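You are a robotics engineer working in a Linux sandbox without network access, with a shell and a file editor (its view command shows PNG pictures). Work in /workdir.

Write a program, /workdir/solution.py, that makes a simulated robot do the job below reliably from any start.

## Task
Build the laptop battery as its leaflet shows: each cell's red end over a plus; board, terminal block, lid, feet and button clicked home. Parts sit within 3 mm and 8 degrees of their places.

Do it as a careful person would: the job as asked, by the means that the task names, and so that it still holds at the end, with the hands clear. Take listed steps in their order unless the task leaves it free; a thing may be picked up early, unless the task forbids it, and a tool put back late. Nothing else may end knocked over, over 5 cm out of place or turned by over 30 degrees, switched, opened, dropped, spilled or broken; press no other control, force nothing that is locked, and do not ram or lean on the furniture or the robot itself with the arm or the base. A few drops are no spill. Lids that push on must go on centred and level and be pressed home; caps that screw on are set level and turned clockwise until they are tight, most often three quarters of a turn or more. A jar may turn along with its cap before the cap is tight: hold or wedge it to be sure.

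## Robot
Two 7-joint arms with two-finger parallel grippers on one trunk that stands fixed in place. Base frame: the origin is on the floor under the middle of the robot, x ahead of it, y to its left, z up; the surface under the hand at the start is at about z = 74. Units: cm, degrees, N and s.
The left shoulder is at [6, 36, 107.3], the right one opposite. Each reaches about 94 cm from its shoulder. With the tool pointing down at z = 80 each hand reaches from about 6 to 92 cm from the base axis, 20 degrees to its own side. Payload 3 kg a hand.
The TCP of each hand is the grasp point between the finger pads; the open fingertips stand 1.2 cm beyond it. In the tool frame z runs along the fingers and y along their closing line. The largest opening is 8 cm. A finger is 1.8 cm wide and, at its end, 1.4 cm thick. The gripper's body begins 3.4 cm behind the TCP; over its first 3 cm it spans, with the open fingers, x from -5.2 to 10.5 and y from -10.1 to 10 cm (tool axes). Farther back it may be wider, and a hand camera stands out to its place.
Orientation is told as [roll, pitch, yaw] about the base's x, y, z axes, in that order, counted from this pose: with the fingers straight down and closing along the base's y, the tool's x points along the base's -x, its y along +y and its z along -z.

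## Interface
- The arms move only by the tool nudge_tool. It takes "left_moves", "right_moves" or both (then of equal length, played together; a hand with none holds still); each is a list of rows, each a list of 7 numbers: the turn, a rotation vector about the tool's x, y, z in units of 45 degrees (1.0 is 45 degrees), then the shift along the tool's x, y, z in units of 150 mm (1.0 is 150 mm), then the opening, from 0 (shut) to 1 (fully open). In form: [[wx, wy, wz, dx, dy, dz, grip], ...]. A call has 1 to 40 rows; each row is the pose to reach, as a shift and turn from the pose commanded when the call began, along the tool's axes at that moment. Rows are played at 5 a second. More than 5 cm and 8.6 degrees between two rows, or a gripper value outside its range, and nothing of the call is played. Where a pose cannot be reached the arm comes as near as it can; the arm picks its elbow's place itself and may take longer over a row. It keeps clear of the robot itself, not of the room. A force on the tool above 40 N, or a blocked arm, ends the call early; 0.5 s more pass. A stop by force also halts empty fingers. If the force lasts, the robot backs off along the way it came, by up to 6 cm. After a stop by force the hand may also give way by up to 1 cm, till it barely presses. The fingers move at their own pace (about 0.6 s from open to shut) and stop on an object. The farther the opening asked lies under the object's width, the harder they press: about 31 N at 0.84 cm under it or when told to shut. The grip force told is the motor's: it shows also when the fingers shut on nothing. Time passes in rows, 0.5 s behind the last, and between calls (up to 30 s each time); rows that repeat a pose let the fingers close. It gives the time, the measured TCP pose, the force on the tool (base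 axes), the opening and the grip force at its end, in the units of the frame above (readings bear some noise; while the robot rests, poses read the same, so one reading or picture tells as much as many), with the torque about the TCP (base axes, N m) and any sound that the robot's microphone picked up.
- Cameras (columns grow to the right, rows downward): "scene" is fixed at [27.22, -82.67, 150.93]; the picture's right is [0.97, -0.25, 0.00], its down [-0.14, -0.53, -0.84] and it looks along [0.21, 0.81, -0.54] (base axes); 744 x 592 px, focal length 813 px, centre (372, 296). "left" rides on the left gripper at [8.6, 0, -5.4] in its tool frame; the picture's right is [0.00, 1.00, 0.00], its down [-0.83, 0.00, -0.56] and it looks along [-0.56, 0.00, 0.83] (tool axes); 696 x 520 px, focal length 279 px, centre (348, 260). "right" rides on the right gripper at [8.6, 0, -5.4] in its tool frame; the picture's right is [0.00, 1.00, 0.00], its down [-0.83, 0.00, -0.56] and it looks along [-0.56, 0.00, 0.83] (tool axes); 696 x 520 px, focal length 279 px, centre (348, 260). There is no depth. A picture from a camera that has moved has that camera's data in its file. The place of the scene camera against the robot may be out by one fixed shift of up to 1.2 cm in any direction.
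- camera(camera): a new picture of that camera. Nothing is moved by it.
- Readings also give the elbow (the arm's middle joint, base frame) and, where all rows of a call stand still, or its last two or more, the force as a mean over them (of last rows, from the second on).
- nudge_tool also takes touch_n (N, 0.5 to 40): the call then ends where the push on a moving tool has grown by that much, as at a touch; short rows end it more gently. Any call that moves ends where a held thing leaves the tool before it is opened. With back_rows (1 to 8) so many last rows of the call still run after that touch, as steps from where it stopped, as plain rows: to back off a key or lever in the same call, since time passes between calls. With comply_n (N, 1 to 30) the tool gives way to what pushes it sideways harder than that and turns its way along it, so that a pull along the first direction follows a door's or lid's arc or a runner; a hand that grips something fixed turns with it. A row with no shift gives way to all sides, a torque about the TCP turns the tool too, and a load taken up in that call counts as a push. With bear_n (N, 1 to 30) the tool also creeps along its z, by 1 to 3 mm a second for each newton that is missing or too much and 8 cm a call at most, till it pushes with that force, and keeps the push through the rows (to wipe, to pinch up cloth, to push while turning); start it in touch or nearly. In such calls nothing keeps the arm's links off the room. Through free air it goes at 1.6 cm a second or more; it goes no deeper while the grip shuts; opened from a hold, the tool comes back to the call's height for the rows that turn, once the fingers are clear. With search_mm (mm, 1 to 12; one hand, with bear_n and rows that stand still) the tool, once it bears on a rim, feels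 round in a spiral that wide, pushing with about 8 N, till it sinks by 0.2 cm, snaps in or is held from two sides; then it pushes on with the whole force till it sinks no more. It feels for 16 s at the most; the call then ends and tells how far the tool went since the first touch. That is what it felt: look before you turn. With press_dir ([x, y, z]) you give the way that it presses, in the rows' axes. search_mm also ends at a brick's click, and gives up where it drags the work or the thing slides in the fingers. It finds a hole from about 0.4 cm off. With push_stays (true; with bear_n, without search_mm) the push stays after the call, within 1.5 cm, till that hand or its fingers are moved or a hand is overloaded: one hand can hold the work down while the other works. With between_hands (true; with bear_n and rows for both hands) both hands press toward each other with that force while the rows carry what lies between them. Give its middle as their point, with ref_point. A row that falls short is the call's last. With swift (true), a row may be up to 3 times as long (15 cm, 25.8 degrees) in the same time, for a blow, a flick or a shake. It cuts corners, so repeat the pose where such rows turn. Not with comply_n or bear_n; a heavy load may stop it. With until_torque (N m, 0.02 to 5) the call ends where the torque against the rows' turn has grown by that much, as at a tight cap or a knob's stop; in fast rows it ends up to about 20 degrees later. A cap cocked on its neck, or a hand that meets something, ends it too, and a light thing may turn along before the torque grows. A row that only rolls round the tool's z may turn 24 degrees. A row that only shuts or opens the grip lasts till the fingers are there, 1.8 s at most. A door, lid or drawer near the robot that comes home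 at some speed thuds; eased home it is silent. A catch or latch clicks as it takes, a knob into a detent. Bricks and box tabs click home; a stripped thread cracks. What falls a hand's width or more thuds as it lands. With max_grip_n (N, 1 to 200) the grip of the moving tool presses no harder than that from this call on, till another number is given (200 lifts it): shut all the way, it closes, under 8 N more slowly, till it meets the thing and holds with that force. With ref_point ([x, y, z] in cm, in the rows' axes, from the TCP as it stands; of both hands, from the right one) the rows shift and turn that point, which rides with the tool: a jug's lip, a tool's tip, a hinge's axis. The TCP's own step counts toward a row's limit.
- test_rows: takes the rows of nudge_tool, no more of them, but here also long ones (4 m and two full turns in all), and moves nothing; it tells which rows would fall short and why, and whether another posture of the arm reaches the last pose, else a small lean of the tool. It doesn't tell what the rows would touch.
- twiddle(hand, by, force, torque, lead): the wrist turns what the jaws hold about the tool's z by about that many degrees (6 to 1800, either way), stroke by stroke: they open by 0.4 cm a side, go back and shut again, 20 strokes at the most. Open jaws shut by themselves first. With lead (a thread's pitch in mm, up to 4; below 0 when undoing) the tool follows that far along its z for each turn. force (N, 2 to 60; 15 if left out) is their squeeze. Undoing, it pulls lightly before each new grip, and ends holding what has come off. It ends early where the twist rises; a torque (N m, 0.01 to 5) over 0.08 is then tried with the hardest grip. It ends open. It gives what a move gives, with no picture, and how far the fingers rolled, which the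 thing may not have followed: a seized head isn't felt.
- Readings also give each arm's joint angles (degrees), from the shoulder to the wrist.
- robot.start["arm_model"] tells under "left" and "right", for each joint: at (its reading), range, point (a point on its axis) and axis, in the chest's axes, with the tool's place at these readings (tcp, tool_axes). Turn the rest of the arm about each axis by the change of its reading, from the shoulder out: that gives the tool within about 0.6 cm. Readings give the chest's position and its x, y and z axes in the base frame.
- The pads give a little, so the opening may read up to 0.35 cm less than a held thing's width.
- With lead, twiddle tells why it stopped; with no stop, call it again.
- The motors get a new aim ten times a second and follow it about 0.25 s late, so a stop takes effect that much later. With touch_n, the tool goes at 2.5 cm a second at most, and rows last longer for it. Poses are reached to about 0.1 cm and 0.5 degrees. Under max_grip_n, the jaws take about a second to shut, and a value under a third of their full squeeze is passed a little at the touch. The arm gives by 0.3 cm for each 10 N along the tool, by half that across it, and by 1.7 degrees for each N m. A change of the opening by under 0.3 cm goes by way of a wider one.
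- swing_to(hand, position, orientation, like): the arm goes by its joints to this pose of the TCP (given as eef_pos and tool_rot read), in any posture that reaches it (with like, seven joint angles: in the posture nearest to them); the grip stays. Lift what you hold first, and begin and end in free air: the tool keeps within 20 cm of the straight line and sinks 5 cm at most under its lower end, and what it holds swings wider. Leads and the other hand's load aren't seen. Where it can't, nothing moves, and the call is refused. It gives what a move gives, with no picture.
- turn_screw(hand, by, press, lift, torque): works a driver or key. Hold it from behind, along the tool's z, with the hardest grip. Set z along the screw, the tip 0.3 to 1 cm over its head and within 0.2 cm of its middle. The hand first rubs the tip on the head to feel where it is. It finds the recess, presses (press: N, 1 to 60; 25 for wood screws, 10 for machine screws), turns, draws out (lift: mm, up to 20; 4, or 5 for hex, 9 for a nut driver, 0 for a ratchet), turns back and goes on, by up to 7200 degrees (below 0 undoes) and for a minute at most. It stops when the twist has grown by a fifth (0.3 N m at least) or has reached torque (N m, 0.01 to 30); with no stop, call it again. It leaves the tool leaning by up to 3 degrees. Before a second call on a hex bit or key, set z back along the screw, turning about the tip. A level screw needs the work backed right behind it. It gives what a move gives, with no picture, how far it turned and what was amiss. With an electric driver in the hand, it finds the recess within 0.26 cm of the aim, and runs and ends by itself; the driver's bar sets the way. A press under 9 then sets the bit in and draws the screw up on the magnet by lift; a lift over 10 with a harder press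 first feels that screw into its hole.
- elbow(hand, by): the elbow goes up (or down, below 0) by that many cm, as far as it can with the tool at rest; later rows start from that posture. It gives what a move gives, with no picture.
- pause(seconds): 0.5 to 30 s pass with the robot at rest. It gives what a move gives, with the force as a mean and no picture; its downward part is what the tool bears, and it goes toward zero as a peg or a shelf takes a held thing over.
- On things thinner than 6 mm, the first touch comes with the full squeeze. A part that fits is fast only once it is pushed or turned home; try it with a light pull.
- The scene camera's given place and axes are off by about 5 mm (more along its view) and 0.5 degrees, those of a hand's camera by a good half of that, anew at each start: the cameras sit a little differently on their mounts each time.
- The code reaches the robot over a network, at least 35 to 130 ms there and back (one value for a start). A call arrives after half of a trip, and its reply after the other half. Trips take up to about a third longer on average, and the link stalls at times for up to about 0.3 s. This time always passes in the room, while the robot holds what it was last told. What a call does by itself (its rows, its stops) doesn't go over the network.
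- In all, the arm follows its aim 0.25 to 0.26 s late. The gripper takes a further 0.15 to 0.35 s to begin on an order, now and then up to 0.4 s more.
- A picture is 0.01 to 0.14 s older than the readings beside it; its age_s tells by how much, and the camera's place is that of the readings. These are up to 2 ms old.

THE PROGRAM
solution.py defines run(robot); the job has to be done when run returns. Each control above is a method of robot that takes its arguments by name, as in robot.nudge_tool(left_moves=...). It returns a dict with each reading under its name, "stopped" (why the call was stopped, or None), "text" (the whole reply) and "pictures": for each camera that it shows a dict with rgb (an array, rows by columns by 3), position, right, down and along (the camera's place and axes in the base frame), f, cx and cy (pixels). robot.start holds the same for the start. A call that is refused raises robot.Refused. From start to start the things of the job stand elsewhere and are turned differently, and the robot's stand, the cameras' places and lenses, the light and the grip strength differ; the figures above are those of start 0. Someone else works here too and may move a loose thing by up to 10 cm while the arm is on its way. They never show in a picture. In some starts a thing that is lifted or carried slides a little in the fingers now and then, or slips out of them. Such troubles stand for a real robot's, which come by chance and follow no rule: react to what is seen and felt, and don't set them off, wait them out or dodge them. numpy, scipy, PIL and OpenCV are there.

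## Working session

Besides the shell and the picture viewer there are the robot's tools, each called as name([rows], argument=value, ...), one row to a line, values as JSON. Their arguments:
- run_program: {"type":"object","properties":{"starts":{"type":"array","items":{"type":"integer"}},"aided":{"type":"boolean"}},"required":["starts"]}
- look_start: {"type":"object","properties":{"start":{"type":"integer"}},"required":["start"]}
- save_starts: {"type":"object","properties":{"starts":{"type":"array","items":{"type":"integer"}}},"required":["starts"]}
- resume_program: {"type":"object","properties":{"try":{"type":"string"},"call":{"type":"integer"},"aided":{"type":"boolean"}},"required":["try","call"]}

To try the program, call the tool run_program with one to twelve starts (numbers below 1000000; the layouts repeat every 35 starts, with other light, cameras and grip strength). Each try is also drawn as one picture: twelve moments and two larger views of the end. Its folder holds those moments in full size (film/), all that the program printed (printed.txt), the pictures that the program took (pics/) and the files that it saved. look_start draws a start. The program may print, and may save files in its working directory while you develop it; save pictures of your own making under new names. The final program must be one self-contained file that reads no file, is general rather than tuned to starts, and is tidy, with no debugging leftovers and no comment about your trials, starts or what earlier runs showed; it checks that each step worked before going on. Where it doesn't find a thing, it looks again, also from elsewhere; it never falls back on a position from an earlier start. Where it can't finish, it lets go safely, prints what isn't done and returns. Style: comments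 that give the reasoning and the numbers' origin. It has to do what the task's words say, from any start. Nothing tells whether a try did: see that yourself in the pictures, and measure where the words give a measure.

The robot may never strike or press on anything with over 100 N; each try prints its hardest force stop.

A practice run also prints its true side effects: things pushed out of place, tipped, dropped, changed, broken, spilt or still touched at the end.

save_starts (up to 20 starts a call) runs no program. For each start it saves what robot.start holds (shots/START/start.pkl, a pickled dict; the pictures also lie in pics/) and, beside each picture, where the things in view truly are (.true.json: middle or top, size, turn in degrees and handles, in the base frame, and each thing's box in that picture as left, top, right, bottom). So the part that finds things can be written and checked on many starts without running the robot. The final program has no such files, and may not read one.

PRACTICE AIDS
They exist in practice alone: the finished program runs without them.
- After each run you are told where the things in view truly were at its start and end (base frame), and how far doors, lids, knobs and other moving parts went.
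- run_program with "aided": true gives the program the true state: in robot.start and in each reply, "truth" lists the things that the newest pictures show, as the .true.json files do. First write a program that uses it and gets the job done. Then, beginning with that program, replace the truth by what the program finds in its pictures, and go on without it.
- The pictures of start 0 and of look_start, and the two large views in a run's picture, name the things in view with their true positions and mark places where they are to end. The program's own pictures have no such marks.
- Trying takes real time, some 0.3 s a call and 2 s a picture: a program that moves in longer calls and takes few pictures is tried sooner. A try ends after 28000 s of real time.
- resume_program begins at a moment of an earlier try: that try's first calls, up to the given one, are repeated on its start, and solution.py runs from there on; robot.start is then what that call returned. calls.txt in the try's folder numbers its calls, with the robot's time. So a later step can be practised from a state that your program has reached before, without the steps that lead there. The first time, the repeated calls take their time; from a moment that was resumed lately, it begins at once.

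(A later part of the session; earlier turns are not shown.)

run_program(starts=[212,213,214,215,216,217,218,219,220,221,222,223])

```text
start 212: the program ran to its end; ended at 915 s after 517 calls; force stops 0; side effects: none; picture: runs/040_start212/film.png
truly, at the start (base frame, cm): battery cell middle [63.1, 43.9, 75.3], turned 175.0 degrees; battery cell middle [39.9, 5.3, 74.9], turned -105.0 degrees; battery cell middle [78.9, 46.1, 74.9], turned -68.0 degrees; battery cell middle [65.5, 20.5, 74.9], turned -90.0 degrees; battery cell middle [72.5, 38.1, 74.9], turned 84.0 degrees; battery cell middle [54.5, 48.1, 74.9], turned 154.0 degrees; contact plate middle [38.8, 34.3, 74.9], turned -62.0 degrees; contact plate middle [39.6, -3.2, 74.9], turned 84.0 degrees; contact plate middle [46.9, 4.3, 74.9], turned -131.0 degrees; contact plate middle [47.4, -2.5, 74.9], turned -66.0 degrees; protection board middle [47.1, 14.0, 75.4], turned -87.0 degrees; terminal block middle [55.8, -14.9, 75.2], turned -82.0 degrees; battery lid middle [70.0, 14.5, 74.9], turned -89.0 degrees; battery foot middle [38.8, 18.5, 74.5], turned 152.0 degrees; battery foot middle [66.0, -10.7, 74.5], turned 82.0 degrees; release button middle [73.7, -5.8, 74.6], turned -60.0 degrees
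truly, at the end (base frame, cm): terminal block middle [58.7, 3.1, 76.3], turned -90.0 degrees; battery lid middle [58.7, 15.5, 76.9], turned -90.0 degrees; battery foot middle [58.7, 26.3, 77.8], turned 153.0 degrees; battery foot middle [58.7, 7.1, 77.8], turned 95.0 degrees; release button middle [58.7, 21.7, 77.9], turned -90.0 degrees; cell rest middle [58.2, 40.0, 74.3], turned -90.0 degrees; slotted stand middle [46.7, 22.1, 74.6], turned -87.0 degrees; battery shell middle [58.7, 15.5, 75.4], turned -90.0 degrees
The battery is built.

start 213: the program ran to its end; ended at 2006 s after 1403 calls; force stops 0; side effects: none; picture: runs/040_start213/film.png
truly, at the start (base frame, cm): battery cell middle [59.7, 33.8, 75.1], turned -74.0 degrees; battery cell middle [47.7, 20.5, 74.9], turned 125.0 degrees; battery cell middle [64.4, 49.4, 74.9], turned 157.0 degrees; battery cell middle [81.3, 30.0, 74.9], turned 170.0 degrees; battery cell middle [84.8, 49.9, 74.9], turned -108.0 degrees; battery cell middle [75.1, 41.1, 75.4], turned -54.0 degrees; contact plate middle [59.3, 5.2, 74.9], turned 120.0 degrees; contact plate middle [49.8, 30.9, 74.9], turned -179.0 degrees; contact plate middle [55.0, 48.4, 74.9], turned 32.0 degrees; contact plate middle [82.1, -10.5, 74.9], turned 79.0 degrees; protection board middle [56.2, 10.5, 75.4], turned -90.0 degrees; terminal block middle [61.7, -0.8, 75.2], turned -14.0 degrees; battery lid middle [81.6, 12.4, 74.9], turned -98.0 degrees; battery foot middle [48.1, 10.9, 74.5], turned -14.0 degrees; battery foot middle [48.1, 0.4, 74.5], turned -135.0 degrees; release button middle [60.3, -7.1, 74.6], turned -56.0 degrees
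truly, at the end (base frame, cm): battery cell middle [70.4, 24.9, 76.0], turned -90.0 degrees; battery cell middle [70.5, 10.5, 76.0], turned -90.0 degrees; battery cell middle [67.0, 17.6, 76.0], turned -90.0 degrees; battery cell middle [67.1, 24.9, 76.0], turned -90.0 degrees; battery cell middle [67.0, 10.6, 76.0], turned -90.0 degrees; battery cell middle [70.5, 17.8, 76.0], turned -90.0 degrees; contact plate middle [68.8, 28.6, 76.0], turned 90.0 degrees; contact plate middle [68.8, 21.3, 76.0], turned -90.0 degrees; contact plate middle [68.8, 14.1, 76.0], turned 90.0 degrees; contact plate middle [68.8, 6.9, 76.0], turned 90.0 degrees; protection board middle [64.4, 8.6, 76.1], turned -91.0 degrees; terminal block middle [61.7, -0.8, 75.2], turned -14.0 degrees; battery lid middle [81.6, 12.4, 74.9], turned -98.0 degrees; battery foot middle [48.1, 10.9, 74.5], turned -14.0 degrees; battery foot middle [48.1, 0.4, 74.5], turned -135.0 degrees; release button middle [60.3, -7.1, 74.6], turned -56.0 degrees
Looking again, as the hand did not arrive (stopped in row 10 (left hand): the held thing left the tool; the commanded pose is now the measured one).
Looking again, as the board is no longer where it was.
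Looking again, as the board is no longer where it was.
Looking again, as the board is no longer where it was.
Looking again, as the board is no longer where it was.
Looking again, as the board is no longer where it was.
Looking again, as the board is no longer where it was.
Looking again, as the board is no longer where it was.
Looking again, as the board is no longer where it was.
Looking again, as the board is no longer where it was.
Not built in: board, terminal block, lid, foot, foot, button.

start 214: the program ran to its end; ended at 824 s after 473 calls; force stops 0; side effects: none; picture: runs/040_start214/film.png
truly, at the start (base frame, cm): battery cell middle [38.6, 50.0, 74.9], turned 85.0 degrees; battery cell middle [28.9, 22.5, 74.9], turned -103.0 degrees; battery cell middle [28.6, 39.0, 74.9], turned 93.0 degrees; battery cell middle [69.5, 42.8, 74.9], turned 131.0 degrees; battery cell middle [51.6, 33.1, 74.9], turned 11.0 degrees; battery cell middle [61.8, 23.1, 74.9], turned 36.0 degrees; contact plate middle [40.8, -3.8, 74.9], turned -166.0 degrees; contact plate middle [31.7, 7.6, 74.9], turned -5.0 degrees; contact plate middle [38.8, 32.1, 74.9], turned -140.0 degrees; contact plate middle [28.7, 0.1, 74.9], turned 179.0 degrees; protection board middle [38.0, 8.3, 75.4], turned -91.0 degrees; terminal block middle [60.5, 30.4, 75.2], turned -111.0 degrees; battery lid middle [60.1, 2.7, 74.9], turned 95.0 degrees; battery foot middle [55.2, 24.0, 74.5], turned -106.0 degrees; battery foot middle [47.8, -13.9, 74.5], turned 173.0 degrees; release button middle [53.5, -4.3, 74.6], turned -102.0 degrees
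truly, at the end (base frame, cm): terminal block middle [48.7, 3.1, 76.3], turned -90.0 degrees; battery lid middle [48.7, 15.5, 76.9], turned -90.0 degrees; battery foot middle [48.8, 7.1, 77.8], turned -106.0 degrees; battery foot middle [48.7, 26.3, 77.8], turned 157.0 degrees; release button middle [48.7, 21.7, 77.9], turned -90.0 degrees; cell rest middle [48.2, 40.0, 74.3], turned -90.0 degrees; battery shell middle [48.7, 15.5, 75.4], turned -90.0 degrees; slotted stand middle [38.1, 16.3, 74.6], turned -91.0 degrees; battery leaflet middle [78.8, 13.9, 87.3], turned -87.0 degrees; parts stand middle [46.2, -76.0, 74.7], turned -90.0 degrees
The battery is built.

start 215: the program ran to its end; ended at 814 s after 439 calls; force stops 0; side effects: none; picture: runs/040_start215/film.png
truly, at the start (base frame, cm): battery cell middle [38.6, 35.8, 74.9], turned 171.0 degrees; battery cell middle [58.4, 46.1, 75.2], turned 102.0 degrees; battery cell middle [74.6, 44.9, 74.9], turned 111.0 degrees; battery cell middle [49.9, 50.0, 74.9], turned -34.0 degrees; battery cell middle [64.6, 50.0, 74.9], turned 86.0 degrees; battery cell middle [40.8, 45.4, 74.9], turned -171.0 degrees; contact plate middle [60.5, 38.7, 75.3], turned 155.0 degrees; contact plate middle [44.8, 29.6, 75.4], turned -105.0 degrees; contact plate middle [72.6, -10.7, 74.9], turned 49.0 degrees; contact plate middle [64.3, 34.0, 74.9], turned 97.0 degrees; protection board middle [43.5, 12.4, 75.4], turned -90.0 degrees; terminal block middle [45.5, -4.8, 75.2], turned -92.0 degrees; battery lid middle [73.5, 16.8, 74.9], turned -90.0 degrees; battery foot middle [55.2, -3.9, 74.5], turned 40.0 degrees; battery foot middle [72.5, -0.1, 74.5], turned 90.0 degrees; release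 button middle [51.5, 0.2, 74.6], turned 131.0 degrees
truly, at the end (base frame, cm): terminal block middle [58.7, 3.1, 76.3], turned -90.0 degrees; battery lid middle [58.7, 15.5, 76.9], turned -90.0 degrees; battery foot middle [58.8, 26.3, 77.8], turned 40.0 degrees; battery foot middle [58.7, 7.1, 77.8], turned 105.0 degrees; release button middle [58.8, 21.7, 77.9], turned 90.0 degrees; slotted stand middle [43.5, 20.4, 74.6], turned -90.0 degrees; cell rest middle [58.2, 40.0, 74.3], turned -90.0 degrees; battery shell middle [58.7, 15.5, 75.4], turned -90.0 degrees
The battery is built.

start 216: the program ran to its end; ended at 965 s after 524 calls; force stops 0; side effects: none; picture: runs/040_start216/film.png
truly, at the start (base frame, cm): battery cell middle [45.0, 29.5, 74.9], turned 112.0 degrees; battery cell middle [48.5, 43.8, 74.9], turned -133.0 degrees; battery cell middle [63.5, 50.4, 74.9], turned -179.0 degrees; battery cell middle [86.0, 39.0, 74.9], turned -98.0 degrees; battery cell middle [73.3, 49.8, 74.9], turned -16.0 degrees; battery cell middle [79.4, 33.7, 74.9], turned -107.0 degrees; contact plate middle [53.3, 5.1, 74.9], turned 88.0 degrees; contact plate middle [58.5, 34.2, 74.9], turned 100.0 degrees; contact plate middle [65.9, -7.1, 74.9], turned -66.0 degrees; contact plate middle [47.7, -6.6, 74.9], turned -42.0 degrees; protection board middle [53.6, 13.6, 75.4], turned -92.0 degrees; terminal block middle [55.0, -2.8, 75.2], turned -110.0 degrees; battery lid middle [74.1, 14.1, 74.9], turned -90.0 degrees; battery foot middle [47.5, -0.7, 74.5], turned 73.0 degrees; battery foot middle [75.9, -6.1, 74.5], turned 22.0 degrees; release button middle [71.5, -8.3, 74.6], turned -25.0 degrees
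truly, at the end (base frame, cm): terminal block middle [63.8, 3.1, 76.3], turned -90.0 degrees; battery lid middle [63.8, 15.5, 76.9], turned -90.0 degrees; battery foot middle [63.8, 26.3, 77.8], turned 58.0 degrees; battery foot middle [63.7, 7.1, 77.8], turned 7.0 degrees; release button middle [63.8, 21.7, 77.9], turned -90.0 degrees; slotted stand middle [53.9, 21.6, 74.6], turned -92.0 degrees; cell rest middle [63.4, 40.5, 74.3], turned -89.0 degrees; battery shell middle [63.8, 15.5, 75.4], turned -90.0 degrees
Looking again, as there is no free way.
Looking again, as there is no free way.
Looking again, as there is no free way.
The battery is built.

start 217: the program ran to its end; ended at 761 s after 438 calls; force stops 0; side effects: none; picture: runs/040_start217/film.png
truly, at the start (base frame, cm): battery cell middle [44.1, 32.0, 74.9], turned -96.0 degrees; battery cell middle [44.3, 40.4, 74.9], turned 55.0 degrees; battery cell middle [44.0, 22.0, 74.9], turned -1.0 degrees; battery cell middle [84.0, 39.8, 74.9], turned 51.0 degrees; battery cell middle [56.6, 48.7, 74.9], turned -3.0 degrees; battery cell middle [51.2, 32.5, 74.9], turned -17.0 degrees; contact plate middle [48.1, 2.0, 74.9], turned -48.0 degrees; contact plate middle [74.6, 29.2, 74.9], turned 84.0 degrees; contact plate middle [46.5, 48.3, 74.9], turned -34.0 degrees; contact plate middle [60.1, 42.5, 75.5], turned 136.0 degrees; protection board middle [52.6, 10.0, 75.4], turned -93.0 degrees; terminal block middle [62.2, -11.0, 75.2], turned 114.0 degrees; battery lid middle [75.8, 9.9, 74.9], turned -83.0 degrees; battery foot middle [43.5, 5.4, 74.5], turned -81.0 degrees; battery foot middle [66.4, -1.5, 74.5], turned 114.0 degrees; release button middle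 [55.0, -7.2, 74.6], turned -93.0 degrees
truly, at the end (base frame, cm): terminal block middle [63.7, 3.1, 76.3], turned 89.0 degrees; battery lid middle [63.8, 15.5, 76.9], turned -90.0 degrees; battery foot middle [63.7, 7.1, 77.8], turned -65.0 degrees; battery foot middle [63.8, 26.3, 77.8], turned 113.0 degrees; release button middle [63.8, 21.7, 77.9], turned -90.0 degrees; slotted stand middle [53.0, 18.0, 74.6], turned -93.0 degrees; cell rest middle [64.1, 41.2, 74.3], turned -93.0 degrees; battery shell middle [63.8, 15.5, 75.4], turned -90.0 degrees
The battery is built.

start 218: the program ran to its end; ended at 926 s after 523 calls; force stops 0; side effects: none; picture: runs/040_start218/film.png
truly, at the start (base frame, cm): battery cell middle [68.5, 44.4, 74.9], turned 32.0 degrees; battery cell middle [34.0, 39.6, 75.1], turned 33.0 degrees; battery cell middle [57.8, 31.0, 74.9], turned -25.0 degrees; battery cell middle [65.6, 22.5, 74.9], turned -106.0 degrees; battery cell middle [52.2, 50.2, 74.9], turned 110.0 degrees; battery cell middle [35.5, 48.3, 74.9], turned 138.0 degrees; contact plate middle [35.0, 6.1, 74.2], turned -123.0 degrees; contact plate middle [29.9, 23.6, 74.9], turned 31.0 degrees; contact plate middle [38.6, 33.2, 74.9], turned -95.0 degrees; contact plate middle [29.0, 15.1, 74.9], turned -175.0 degrees; protection board middle [36.2, 10.5, 75.4], turned -90.0 degrees; terminal block middle [28.4, 31.1, 75.2], turned -159.0 degrees; battery lid middle [61.9, 3.5, 74.9], turned 99.0 degrees; battery foot middle [42.8, 5.3, 74.5], turned 90.0 degrees; battery foot middle [42.7, 18.3, 74.5], turned -35.0 degrees; release button middle [38.4, 1.8, 74.6], turned 15.0 degrees
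truly, at the end (base frame, cm): terminal block middle [48.7, 3.1, 76.3], turned -90.0 degrees; battery lid middle [48.7, 15.5, 76.9], turned -90.0 degrees; battery foot middle [48.7, 7.1, 77.8], turned 75.0 degrees; battery foot middle [48.8, 26.3, 77.8], turned -50.0 degrees; release button middle [48.7, 21.7, 77.9], turned 90.0 degrees; cell rest middle [48.2, 39.9, 74.3], turned -90.0 degrees; battery shell middle [48.7, 15.5, 75.4], turned -90.0 degrees; slotted stand middle [36.2, 18.5, 74.6], turned -90.0 degrees; parts stand middle [46.2, -76.0, 74.7], turned -90.0 degrees
Looking again, as the hand did not arrive (stopped in row 7 (left hand): the held thing left the tool; the commanded pose is now the measured one).
Looking again, as the hand did not arrive (stopped in row 8 (left hand): the held thing left the tool; the commanded pose is now the measured one).
The battery is built.

start 219: the program ran to its end; ended at 760 s after 432 calls; force stops 0; side effects: none; picture: runs/040_start219/film.png
truly, at the start (base frame, cm): battery cell middle [42.4, 25.9, 74.9], turned 66.0 degrees; battery cell middle [73.3, 34.6, 74.9], turned 161.0 degrees; battery cell middle [48.6, 42.5, 74.9], turned 154.0 degrees; battery cell middle [49.1, 54.0, 74.9], turned -13.0 degrees; battery cell middle [85.8, 45.0, 74.9], turned 148.0 degrees; battery cell middle [65.5, 44.8, 75.3], turned -160.0 degrees; contact plate middle [56.0, 8.6, 74.9], turned -31.0 degrees; contact plate middle [48.2, 35.4, 74.9], turned 148.0 degrees; contact plate middle [69.7, 47.9, 75.3], turned 89.0 degrees; contact plate middle [60.0, -4.6, 74.9], turned -125.0 degrees; protection board middle [51.2, 15.5, 75.4], turned -90.0 degrees; terminal block middle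 [55.1, 0.8, 75.2], turned -137.0 degrees; battery lid middle [77.9, 14.6, 74.9], turned -86.0 degrees; battery foot middle [71.1, 28.2, 74.5], turned -54.0 degrees; battery foot middle [65.3, -5.9, 74.5], turned 23.0 degrees; release button middle [46.0, 8.3, 74.6], turned -44.0 degrees
truly, at the end (base frame, cm): terminal block middle [63.7, 8.1, 76.3], turned -90.0 degrees; battery lid middle [63.7, 20.5, 76.9], turned -90.0 degrees; battery foot middle [63.7, 12.1, 77.8], turned -54.0 degrees; battery foot middle [63.8, 31.3, 77.8], turned 36.0 degrees; release button middle [63.8, 26.7, 77.9], turned -90.0 degrees; slotted stand middle [51.2, 23.5, 74.6], turned -90.0 degrees; cell rest middle [67.2, 44.6, 74.3], turned -90.0 degrees; battery shell middle [63.7, 20.5, 75.4], turned -90.0 degrees
The battery is built.

start 220: the program ran to its end; ended at 872 s after 489 calls; force stops 0; side effects: none; picture: runs/040_start220/film.png
truly, at the start (base frame, cm): battery cell middle [58.5, 35.9, 74.9], turned -44.0 degrees; battery cell middle [51.0, 43.7, 74.9], turned -137.0 degrees; battery cell middle [74.7, 31.7, 74.9], turned 86.0 degrees; battery cell middle [72.5, 55.6, 74.9], turned 6.0 degrees; battery cell middle [76.7, 39.2, 74.9], turned 2.0 degrees; battery cell middle [91.6, 49.3, 74.9], turned -177.0 degrees; contact plate middle [50.2, 25.5, 74.9], turned -134.0 degrees; contact plate middle [54.1, 53.0, 74.9], turned 146.0 degrees; contact plate middle [48.6, 31.8, 74.9], turned -174.0 degrees; contact plate middle [58.4, 4.6, 74.9], turned -56.0 degrees; protection board middle [58.8, 13.1, 75.4], turned -86.0 degrees; terminal block middle [74.4, 9.1, 75.2], turned 164.0 degrees; battery lid middle [79.9, 19.5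, 74.9], turned -90.0 degrees; battery foot middle [49.2, 7.9, 74.5], turned 135.0 degrees; battery foot middle [62.0, -4.7, 74.5], turned -166.0 degrees; release button middle [49.7, 14.9, 74.6], turned -113.0 degrees
truly, at the end (base frame, cm): terminal block middle [68.7, 8.1, 76.3], turned 90.0 degrees; battery lid middle [68.7, 20.5, 76.9], turned -90.0 degrees; battery foot middle [68.7, 12.1, 77.8], turned 135.0 degrees; battery foot middle [68.8, 31.3, 77.8], turned -166.0 degrees; release button middle [68.8, 26.7, 77.9], turned -90.0 degrees; slotted stand middle [58.1, 21.0, 74.6], turned -86.0 degrees; cell rest middle [68.2, 45.0, 74.3], turned -90.0 degrees
The battery is built.

start 221: the program ran to its end; ended at 835 s after 466 calls; force stops 0; side effects: none; picture: runs/040_start221/film.png
truly, at the start (base frame, cm): battery cell middle [56.3, 51.7, 74.9], turned 155.0 degrees; battery cell middle [55.9, 38.6, 74.9], turned 141.0 degrees; battery cell middle [77.7, 54.8, 74.9], turned 83.0 degrees; battery cell middle [82.2, 37.0, 74.9], turned -170.0 degrees; battery cell middle [88.8, 55.4, 74.9], turned -42.0 degrees; battery cell middle [66.2, 55.2, 74.9], turned -64.0 degrees; contact plate middle [67.9, 37.9, 74.9], turned -75.0 degrees; contact plate middle [55.7, 5.3, 74.9], turned -7.0 degrees; contact plate middle [63.5, 1.8, 74.9], turned 14.0 degrees; contact plate middle [71.8, -1.8, 74.9], turned -69.0 degrees; protection board middle [63.0, 15.6, 75.4], turned -88.0 degrees; terminal block middle [54.2, -1.3, 75.2], turned -4.0 degrees; battery lid middle [84.7, 18.9, 74.9], turned -85.0 degrees; battery foot middle [78.3, -1.5, 74.5], turned -96.0 degrees; battery foot middle [76.8, -5.6, 74.5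], turned -169.0 degrees; release button middle [66.6, -2.8, 74.6], turned -95.0 degrees
truly, at the end (base frame, cm): terminal block middle [73.8, 8.1, 76.3], turned -90.0 degrees; battery lid middle [73.7, 20.5, 76.9], turned -90.0 degrees; battery foot middle [73.7, 31.2, 77.8], turned -96.0 degrees; battery foot middle [73.8, 12.1, 77.8], turned -153.0 degrees; release button middle [73.7, 26.6, 77.9], turned -91.0 degrees; cell rest middle [73.2, 45.0, 74.3], turned -90.0 degrees; slotted stand middle [62.7, 23.6, 74.6], turned -88.0 degrees
The battery is built.

start 222: the program ran to its end; ended at 932 s after 536 calls; force stops 0; side effects: none; picture: runs/040_start222/film.png
truly, at the start (base frame, cm): battery cell middle [59.5, 54.6, 74.9], turned 38.0 degrees; battery cell middle [45.3, 38.6, 74.9], turned -15.0 degrees; battery cell middle [63.3, 38.5, 75.1], turned -32.0 degrees; battery cell middle [50.0, 53.4, 74.9], turned 35.0 degrees; battery cell middle [67.9, 56.2, 74.9], turned 163.0 degrees; battery cell middle [74.8, 50.5, 75.1], turned 82.0 degrees; contact plate middle [49.6, 3.0, 74.9], turned -132.0 degrees; contact plate middle [75.8, 27.9, 74.9], turned -68.0 degrees; contact plate middle [75.2, 41.0, 74.7], turned -29.0 degrees; contact plate middle [51.0, 8.9, 74.9], turned -134.0 degrees; protection board middle [51.8, 16.1, 75.4], turned -88.0 degrees; terminal block middle [43.2, 30.5, 75.2], turned 128.0 degrees; battery lid middle [74.4, 8.3, 74.9], turned 82.0 degrees; battery foot middle [50.9, -6.2, 74.5], turned -120.0 degrees; battery foot middle [57.8, 35.1, 74.5], turned 9.0 degrees; release button middle [60.0, -4.8, 74.6], turned -136.0 degrees
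truly, at the end (base frame, cm): terminal block middle [63.7, 8.1, 76.3], turned 90.0 degrees; battery lid middle [63.7, 20.5, 76.9], turned -90.0 degrees; battery foot middle [63.6, 31.3, 77.8], turned -134.0 degrees; battery foot middle [63.7, 12.1, 77.8], turned 23.0 degrees; release button middle [63.6, 26.7, 77.9], turned -90.0 degrees; cell rest middle [63.0, 43.9, 74.3], turned -90.0 degrees; slotted stand middle [51.7, 24.1, 74.6], turned -88.0 degrees; battery shell middle [63.7, 20.5, 75.4], turned -90.0 degrees
The battery is built.

start 223: the program ran to its end; ended at 925 s after 550 calls; force stops 0; side effects: none; picture: runs/040_start223/film.png
truly, at the start (base frame, cm): battery cell middle [28.2, 28.3, 74.9], turned 36.0 degrees; battery cell middle [37.8, 51.0, 74.9], turned -28.0 degrees; battery cell middle [60.6, 39.3, 75.3], turned -19.0 degrees; battery cell middle [48.2, 34.2, 74.9], turned 1.0 degrees; battery cell middle [55.2, 49.2, 74.9], turned 35.0 degrees; battery cell middle [37.2, 32.5, 74.9], turned -21.0 degrees; contact plate middle [42.8, 13.3, 74.9], turned -159.0 degrees; contact plate middle [28.9, 16.6, 74.9], turned 26.0 degrees; contact plate middle [39.1, 0.7, 74.9], turned 144.0 degrees; contact plate middle [42.0, -7.8, 74.9], turned -3.0 degrees; protection board middle [36.2, 10.5, 75.4], turned -90.0 degrees; terminal block middle [56.7, -4.9, 75.2], turned -116.0 degrees; battery lid middle [63.3, 11.2, 74.9], turned -90.0 degrees; battery foot middle [55.5, 14.6, 74.5], turned -90.0 degrees; battery foot middle [46.3, -7.0, 74.5], turned -63.0 degrees; release button middle [31.1, 3.9, 74.6], turned -47.0 degrees
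truly, at the end (base frame, cm): terminal block middle [48.7, 3.1, 76.3], turned -90.0 degrees; battery lid middle [48.7, 15.5, 76.9], turned -90.0 degrees; battery foot middle [48.8, 7.1, 77.8], turned -101.0 degrees; battery foot middle [48.7, 26.3, 77.8], turned -77.0 degrees; release button middle [48.7, 21.7, 77.9], turned -90.0 degrees; cell rest middle [48.2, 40.0, 74.3], turned -90.0 degrees; slotted stand middle [36.2, 18.5, 74.6], turned -90.0 degrees; battery shell middle [48.7, 15.5, 75.4], turned -90.0 degrees; parts stand middle [46.2, -76.0, 74.7], turned -90.0 degrees
Looking again, as the hand did not arrive (stopped in row 9 (left hand): the held thing left the tool; the commanded pose is now the measured one).
Looking again, as the hand did not arrive (stopped in row 8 (left hand): the held thing left the tool; the commanded pose is now the measured one).
Looking again, as the hand did not arrive (stopped in row 12 (left hand): the held thing left the tool; the commanded pose is now the measured one).
The battery is built.
```

View /workdir/runs/040_start213/film.png

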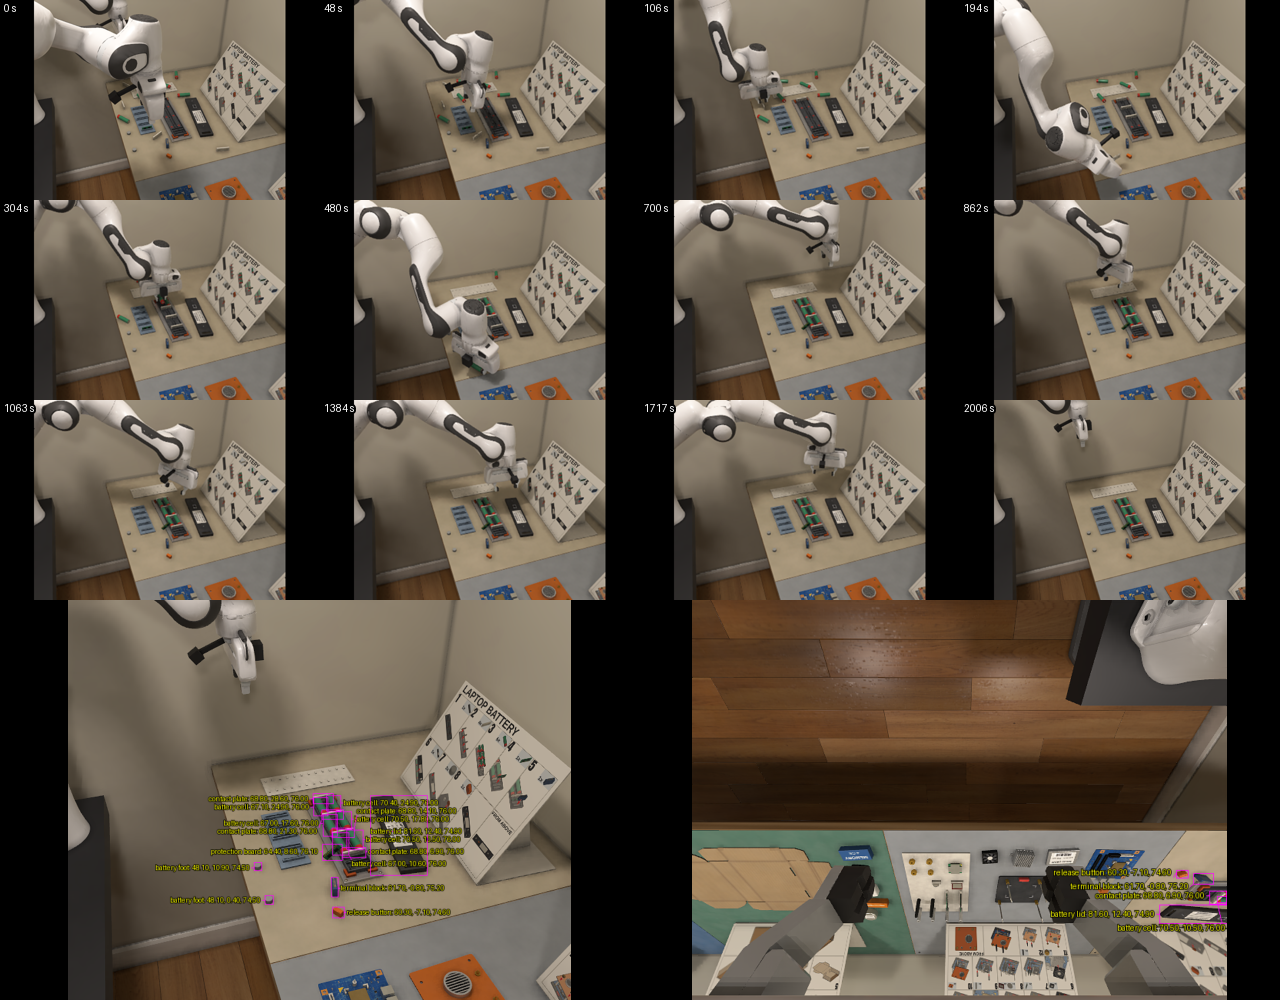

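```bash
cd /workdir && cat dev/src/60_fitting.py dev/src/65_search.py
```

```text
# ---------------------------------------------------------------------------
# Fitting a thing's edges to one or more views
# ---------------------------------------------------------------------------

FAINT = 0.02           # change per pixel that half counts as an edge: five times the grain
TAP = 0.5              # pixels between the samples across an edge
DOTS_PER_CLUE = 5.0    # neighbouring dots err alike, so this many count as one measurement


@dataclass(eq=False)
class Part:
    """One thing at one pose, and how well the views bear that out."""
    kind: Kind
    pose: np.ndarray
    support: float = 0.0   # share of its edges that the views show
    tint: float = 0.0      # how well its colour agrees

    @property
    def place(self):
        return place_of(self.pose)

    @property
    def solid(self):
        return self.pose, self.kind.half

    @property
    def kernel(self):
        """A box that no other thing can share; the lid is hollow, so there it lies at the top."""
        return self.pose @ shift(z=LID_TOP * (self.kind is LID)), np.maximum(0.5 * self.kind.half - 0.1, 0)

    @property
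    def score(self):
        return self.support * ramp(self.tint, 0.05, 0.45)


def outline_in(view, kind, pose, screens):
    """The dots that this view sees: place, direction along and across the edge, weight, whether
    on the silhouette (there `across` points outward). All in the thing's own frame."""
    points, along, faces, line = kind.dots
    rays = unit(carry(inv(pose), view.eye) - points)
    facing = np.einsum("nfi,ni->nf", faces, rays) > 0
    rim = facing[:, 0] != facing[:, 1]
    shown = rim | (line & facing.all(1))
    shown[shown] = view.sees(carry(pose, points[shown]), screens)
    across = np.cross(along, rays)
    across *= np.where((across * faces.sum(1)).sum(1) < 0, -1, 1)[:, None]
    return points[shown], along[shown], unit(across[shown]), norm(across[shown], axis=1), rim[shown]


def edge_evidence(view, kind, pose, screens, taps):
    """For each dot: how edge-like the picture is at these pixel offsets across it, how those
    offsets change with the pose, its middle tap's offset, its weight, and if it runs lengthwise."""
    points, along, across, weight, rim = outline_in(view, kind, pose, screens)
    moved = view.project(carry(pose, points + 0.01 * across)) - view.project(carry(pose, points))
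    pixel = 0.01 / norm(moved, axis=1, keepdims=True)
    # Staggering the taps lets their rounding average out over the dots.
    stagger = (np.arange(len(points)) * 0.618 % 1 - 0.5) * TAP
    line = points[:, None] + (stagger[:, None] + taps)[..., None] * (across * pixel)[:, None]
    one, other = (view.rgb_at(carry(pose, line + side * (along * pixel)[:, None])) for side in (-1, 1))
    rgb = (one + other) / 2
    level = rgb.mean(-1) + 8
    step = norm(np.gradient(rgb, TAP, axis=1) @ OPPONENT, axis=-1)
    askew = norm((one - other) / 2 @ OPPONENT, axis=-1)
    evidence = np.maximum(step ** 2 - 3 * askew ** 2, 0) / (step ** 2 + (FAINT * level) ** 2)
    evidence *= (step > np.roll(step, 1, 1)) & (step >= np.roll(step, -1, 1))
    # On the silhouette, the thing's tint has to lie on the inner side.
    like = kind.likeness(tones_of(rgb) - view.camera.table_tone)
    inner, outer = np.roll(like, 3, 1), np.roll(like, -4, 1)
    evidence[rim] *= (0.3 + 0.7 * ramp(inner - 0.5 * outer, 0.0, 0.4))[rim]
    evidence[:, :4] = evidence[:, -4:] = 0
    slope = np.c_[across, np.radians(np.cross(points, across))] / pixel
    return evidence, slope, stagger, weight, abs(along[:, np.argmax(kind.size)]) > 0.7


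def balanced(shown, weight, lengthwise):
    """The share of the edges shown; a thing slid along itself must not score by its long ones."""
    overall = shown @ weight / weight.sum()
    return np.sqrt(np.prod([(shown[group] @ weight[group] + 2 * overall) / (weight[group].sum() + 2)
                            for group in (lengthwise, ~lengthwise)]))


def fit(kind, guess, views, slack, screens=(), reaches=(12, 8, 5)):
    """The part near this pose whose edges agree best with the views.

    `slack` is how far off the guess may be: a matrix that turns six standard normal numbers into
    a change of pose. Many such changes slide towards the nearest edges, and the best one wins;
    each round looks for edges within its reach, in pixels.
    """
    if not views:
        return Part(kind, guess)
    random = np.random.default_rng(0)
    best, support = np.zeros(6), 0.0
    for reach in reaches:
        pose = nudged(guess, slack @ best)
        taps = np.arange(-reach, reach + TAP / 2, TAP)
        found = [edge_evidence(view, kind, pose, screens, taps) for view in views]
        evidence, slope, stagger, weight, lengthwise = (np.concatenate(column) for column in zip(*found))
        if weight.sum() < 12:
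            return Part(kind, pose)
        slope = slope @ slack
        tries = best + random.normal(size=(2 + (reach - 5) * 12, 6)) * (reach - 5) / (reaches[0] - 4)
        tries[0] = best

        def at(table):
            index = np.rint(((tries - best) @ slope.T - stagger + reach) / TAP).astype(int)
            return table[np.arange(len(table)), np.clip(index, 0, len(taps) - 1)]

        for width in (reach / 6, 0.8):
            near = np.exp(-0.5 * ((taps[:, None] - taps) / width) ** 2)
            mass = evidence @ near + 1e-6
            pull = (evidence * taps) @ near / mass + (stagger + slope @ best)[:, None]
            for _ in range(5):
                trust = at(mass / (mass + 0.2)) * weight / (DOTS_PER_CLUE * (width / 2) ** 2)
                normal = (trust[:, None] * slope.T) @ slope + np.eye(6)
                tries = np.linalg.solve(normal, ((trust * at(pull)) @ slope)[..., None])[..., 0]
        shown = np.minimum(at(mass), 1)
        winner = np.argmax(shown @ weight / DOTS_PER_CLUE - (tries ** 2).sum(1) / 2)
        best, support = tries[winner], balanced(shown[winner], weight, lengthwise)
    pose = nudged(guess, slack @ best)
    return Part(kind, pose, support, np.mean(kind.likeness(tones_on(views, pose, kind.core, screens))))


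def tones_on(views, pose, points, screens=()):
    """The tones in which the views see these points of a thing (the table's, if none does)."""
    points = carry(pose, points)
    tones = np.concatenate([view.tones_at(points)[view.sees(points, screens)] for view in views])
    return tones if len(tones) else np.zeros((1, 3))


def lying_slack(kind, pose, aside, up, lean, yaw):
    """Slack for a thing at rest, given along and about the level and upright axes."""
    slack = np.kron(np.eye(2), pose[:3, :3].T) * [aside, aside, up, lean, lean, yaw]
    if kind.axis is not None:
        slack[3 + kind.axis] = 0
    return slack


def held_slack(part, slide, pivot):
    """Slack for a part, posed in the tool's frame, that slides along the pads and pivots between them."""
    nearest = carry(part.pose, np.clip(carry(inv(part.pose), PAD), -part.kind.half, part.kind.half))
    apart = norm((nearest - PAD)[:, ::2], axis=1)
    touch = shift(*PAD[apart < apart.min() + 0.08].mean(0))
    changes = np.diag([slide, 0.02, slide, 0.3, pivot, 0.3])
    return np.column_stack([difference(part.pose, nudged(touch, change) @ inv(touch) @ part.pose)
                            for change in changes])


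# ---------------------------------------------------------------------------
# Searching the table
# ---------------------------------------------------------------------------

LABEL_LEVELS = (-0.45, -0.75)  # log brightness halfway between label and lid, in light and in shade


class Chart:
    """A level plane as several views show it together; each point mostly from right above."""

    def __init__(self, views, frame, x, y, pitch):
        self.origin, self.pitch = frame @ shift(x[0], y[0]), pitch
        grid = plane_grid(frame, x, y, pitch)
        self.xs = x[0] + pitch * np.arange(grid.shape[1])
        self.ys = y[0] + pitch * np.arange(grid.shape[0])
        total = np.zeros((*grid.shape[:2], 6), np.float32)
        rough = np.array([view.worth(grid[::10, ::10]) for view in views])
        for view, matters in zip(views, rough > 0.15 * rough.max(0)):
            if not matters.any():
                continue
            patch = tuple(slice(max(10 * at.min() - 10, 0), 10 * at.max() + 11) for at in matters.nonzero())
            tones = view.tones_at(grid[patch]).astype(np.float32)
            dx, dy = slopes(tones - 0.7 * blur(tones, 3))  # which takes out soft shadows
            xx, yy, xy = (np.einsum("ijk,ijk->ij", a, b) for a, b in ((dx, dx), (dy, dy), (dx, dy)))
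            power = xx + yy + 0.5 * blur(xx + yy, 3) + (FAINT / 2) ** 2
            # Twice an edge's angle, so that dark to light counts the same as light to dark.
            layers = np.dstack([tones, (xx - yy) / power, 2 * xy / power, np.ones_like(power)])
            total[patch] += layers * view.worth(grid[patch])[..., None]
        weight = total[..., 5:] + 1e-12
        self.tones, self.seen = total[..., :3] / weight, weight[..., 0] > 1e-5
        self.grain = blur(total[..., 3:5] / weight, 0.8)

    def places(self, pixels):
        return carry(self.origin, np.c_[np.asarray(pixels) * self.pitch, np.zeros(len(pixels))])


def top_outline(kind, posture):
    """The outline seen from above, as four sides: its height, points and outward normals."""
    x, y, z = abs(posture[:3, :3]) @ kind.half
    if kind.axis is not None and abs(posture[2, kind.axis]) > 0.5:
        return 2 * z, circle(x).reshape(4, 8, 2), circle(1.0).reshape(4, 8, 2)
    share = np.linspace(0.1, 0.9, 8)[:, None]
    sides = sides_of(rectangle((-x, x), (-y, y)), 0)
    points = np.array([a + (b - a) * share for a, b, _ in sides])
    normals = np.array([[out] * len(share) for _, _, out in sides])
    return 2 * z if kind.axis is None else z, points[..., :2], normals[..., :2]


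def outline_matches(chart, kind, posture, allowed, count):
    """(score, place, yaw) where the chart shows this outline with the kind's tint in it."""
    _, outline, normals = top_outline(kind, posture)
    like = (kind.likeness(chart.tones) * chart.seen).astype(np.float32)
    # A plate may stand on the white cell rest, so it has to stand out by brightness instead.
    standing_out = 3 * chart.tones[..., 0] if kind is PLATE else like
    busy = blur(norm(chart.grain, axis=-1), 6) > (0.12 if max(kind.size) < 10 else 0.0)
    spots = np.argwhere((busy & (blur(like, 1.5) > 0.12))[::2, ::2])[:, ::-1] * 2
    spots = spots[allowed(chart.places(spots))]
    best, best_yaw = np.zeros((2, *like.shape), np.float32)

    def around(image, points, yaw):
        """The image's values at these points, turned by yaw, around each of the spots."""
        offsets = np.rint(points @ turn(z=yaw)[:2, :2].T / chart.pitch).astype(int)
        strides = (1, like.shape[1])
        index = (spots @ strides)[:, None, None] + offsets @ strides
        return image.reshape(like.size, *image.shape[2:]).take(index, axis=0, mode="clip")

    # One step of the yaw moves the outline's ends by 2.5 pixels.
    for yaw in np.arange(0.0, 180.0, min(15.0, np.degrees(2.5 * chart.pitch / max(kind.half)))):
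        doubled = 2 * (np.arctan2(normals[..., 1], normals[..., 0]) + np.radians(yaw))
        wanted = np.float32(np.dstack([np.cos(doubled), np.sin(doubled)]))
        sides = np.einsum("nsij,sij->ns", around(chart.grain, outline, yaw), wanted) / 8
        inner, outer = 0.7 * outline[:, 1::5], (outline + 3.5 * chart.pitch * normals)[:, 1::5]
        contrast = around(standing_out, inner, yaw) - around(standing_out, outer, yaw)
        sides += 0.4 * np.clip(contrast, -0.7, 0.7).mean(2)
        tinted = ramp(around(like, inner, yaw).mean((1, 2)), 0.05, 0.5)
        score = (sides.mean(1) + sides.min(1)) / 2 * tinted
        better = score > best[spots[:, 1], spots[:, 0]]
        at = spots[better, 1], spots[better, 0]
        best[at], best_yaw[at] = score[better], yaw
    return [(best[at], chart.places([at[::-1]])[0], best_yaw[at]) for at in peaks(best, 4, 0.08, count)]


def lids_by_label(view):
    """Rough poses of the lid, however it leans: its label is a bright quadrangle on a dark ground."""
    label = np.c_[LABEL, np.full(4, LID_TOP)]
    brightness = (tones_of(view.fine_rgb / np.float32(256)) - view.camera.table_tone)[..., 0]
    for level in LABEL_LEVELS:
        contours, _ = cv2.findContours(np.uint8(brightness > level), cv2.RETR_LIST, cv2.CHAIN_APPROX_SIMPLE)
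        for contour in contours:
            outline = cv2.approxPolyDP(cv2.convexHull(contour, clockwise=True), 6, True)[:, 0]
            # From 40 cm away the label covers 1900 pixels, less if it leans.
            if len(outline) != 4 or cv2.contourArea(contour) < max(1200, 0.9 * cv2.contourArea(outline)):
                continue
            for pixels in (np.roll(outline, first, 0) for first in range(4)):
                pose = view.locate(label, pixels)
                miss = abs(view.project(carry(pose, label)) - pixels).max()
                if miss < 2 and pose[2, 2] > 0.2 and -2 < pose[2, 3] - TABLE_ABOUT < 8:
                    yield pose


def nearest_views(views, place, count=5):
    showing = [view for view in views if view.shows(place[None])[0]]
    return sorted(showing, key=lambda view: norm((view.eye - place) * [1, 1, 0.5]))[:count]


def right_way_round(kind, pose, views, screens=()):
    """Of the poses with this same outline, the one whose marks lie where the views see them."""
    def tone(twin, points):
        return np.mean(tones_on(views, pose @ twin, np.array(points), screens), axis=0)

    if kind is CELL:
        return pose @ max(HALF_TURNS, key=lambda twin: tone(twin, [(2.5, 0, 0.8), (2.9, 0, 0.8)])[1])
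    if kind is BOARD:  # its gold fingers are at the lower edge
        fingers = [(0, y, -0.65) for y in np.linspace(-1.8, 1.8, 30)]
        return pose @ max(FLIPS, key=lambda flip: tone(flip, fingers) @ (1, 1, -1) + (pose @ flip)[2, 2])
    if kind is LID:  # the white label reaches farther towards the window
        label_end = [(x, y, LID_TOP) for x in (4.0, 4.7, 5.4) for y in (-1.5, 0, 1.5)]
        return pose @ max(HALF_TURNS, key=lambda twin: min(tone(twin, label_end)[0], LABEL_LEVELS[1]))
    return pose


def mark_evidence(kind, pose, views, screens):
    """Above 0 if the face that should bear the mark looks marked, below 0 if it looks plain."""
    face = pose @ shift(z=kind.marked_face * kind.half[2])
    points = plane_grid(face, *np.outer(kind.half[:2], (-0.55, 0.55)), 0.04)

    def facing(view):
        return (kind.marked_face * unit(view.eye - place_of(face)) @ pose[:3, 2] > 0.25
                and view.sees(points.reshape(-1, 3), screens).all())

    def roughness(view):
        lengthwise = view.tones_at(points).mean(int(kind.half[1] > kind.half[0]))
        return norm(np.std(lengthwise[3:] - lengthwise[:-3], axis=0))

    dbg('MARK', kind.name, pose[:3, 2], *(100 * float(roughness(view)) for view in filter(facing, views)))
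    return np.log(max(map(roughness, filter(facing, views)), default=kind.mark) / kind.mark)


class Sweep:
    """Some views of one area of the table, which is given by its spans in the frame."""

    def __init__(self, views, frame, x, y):
        self.views, self.frame, self.spans = views, frame, (x, y)
        self.charts = {}

    def covers(self, place):
        return all(low < at < high for at, (low, high) in zip(carry(inv(self.frame), place), self.spans))

    def shows_whole(self, part):
        """Whether the middle of each of its faces is in some view."""
        middles = carry(part.pose, np.r_[np.eye(3), -np.eye(3)] * part.kind.half)
        return np.any([view.shows(middles) for view in self.views], axis=0).all()

    def chart(self, height, pitch):
        """The chart at the nearest half cm of height, which is close enough for a rough pose."""
        key = round(height * 2) / 2, pitch
        if key not in self.charts:
            self.charts[key] = Chart(self.views, self.frame @ shift(z=key[0]), *self.spans, pitch)
        return self.charts[key]

    def guesses(self, kind, posture, floor, allowed, count):
        """(score, rough pose) where such a thing may rest on a floor this high above the table."""
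        pitch = 0.25 if max(kind.size) > 10 else 0.1
        chart = self.chart(floor + top_outline(kind, posture)[0], pitch)
        height = self.frame[2, 3] + floor + kind.extent(posture)
        return [(score, shift(*place[:2], height) @ turn(z=yaw_of(self.frame) + yaw) @ posture)
                for score, place, yaw in outline_matches(chart, kind, posture, allowed, count)]
```

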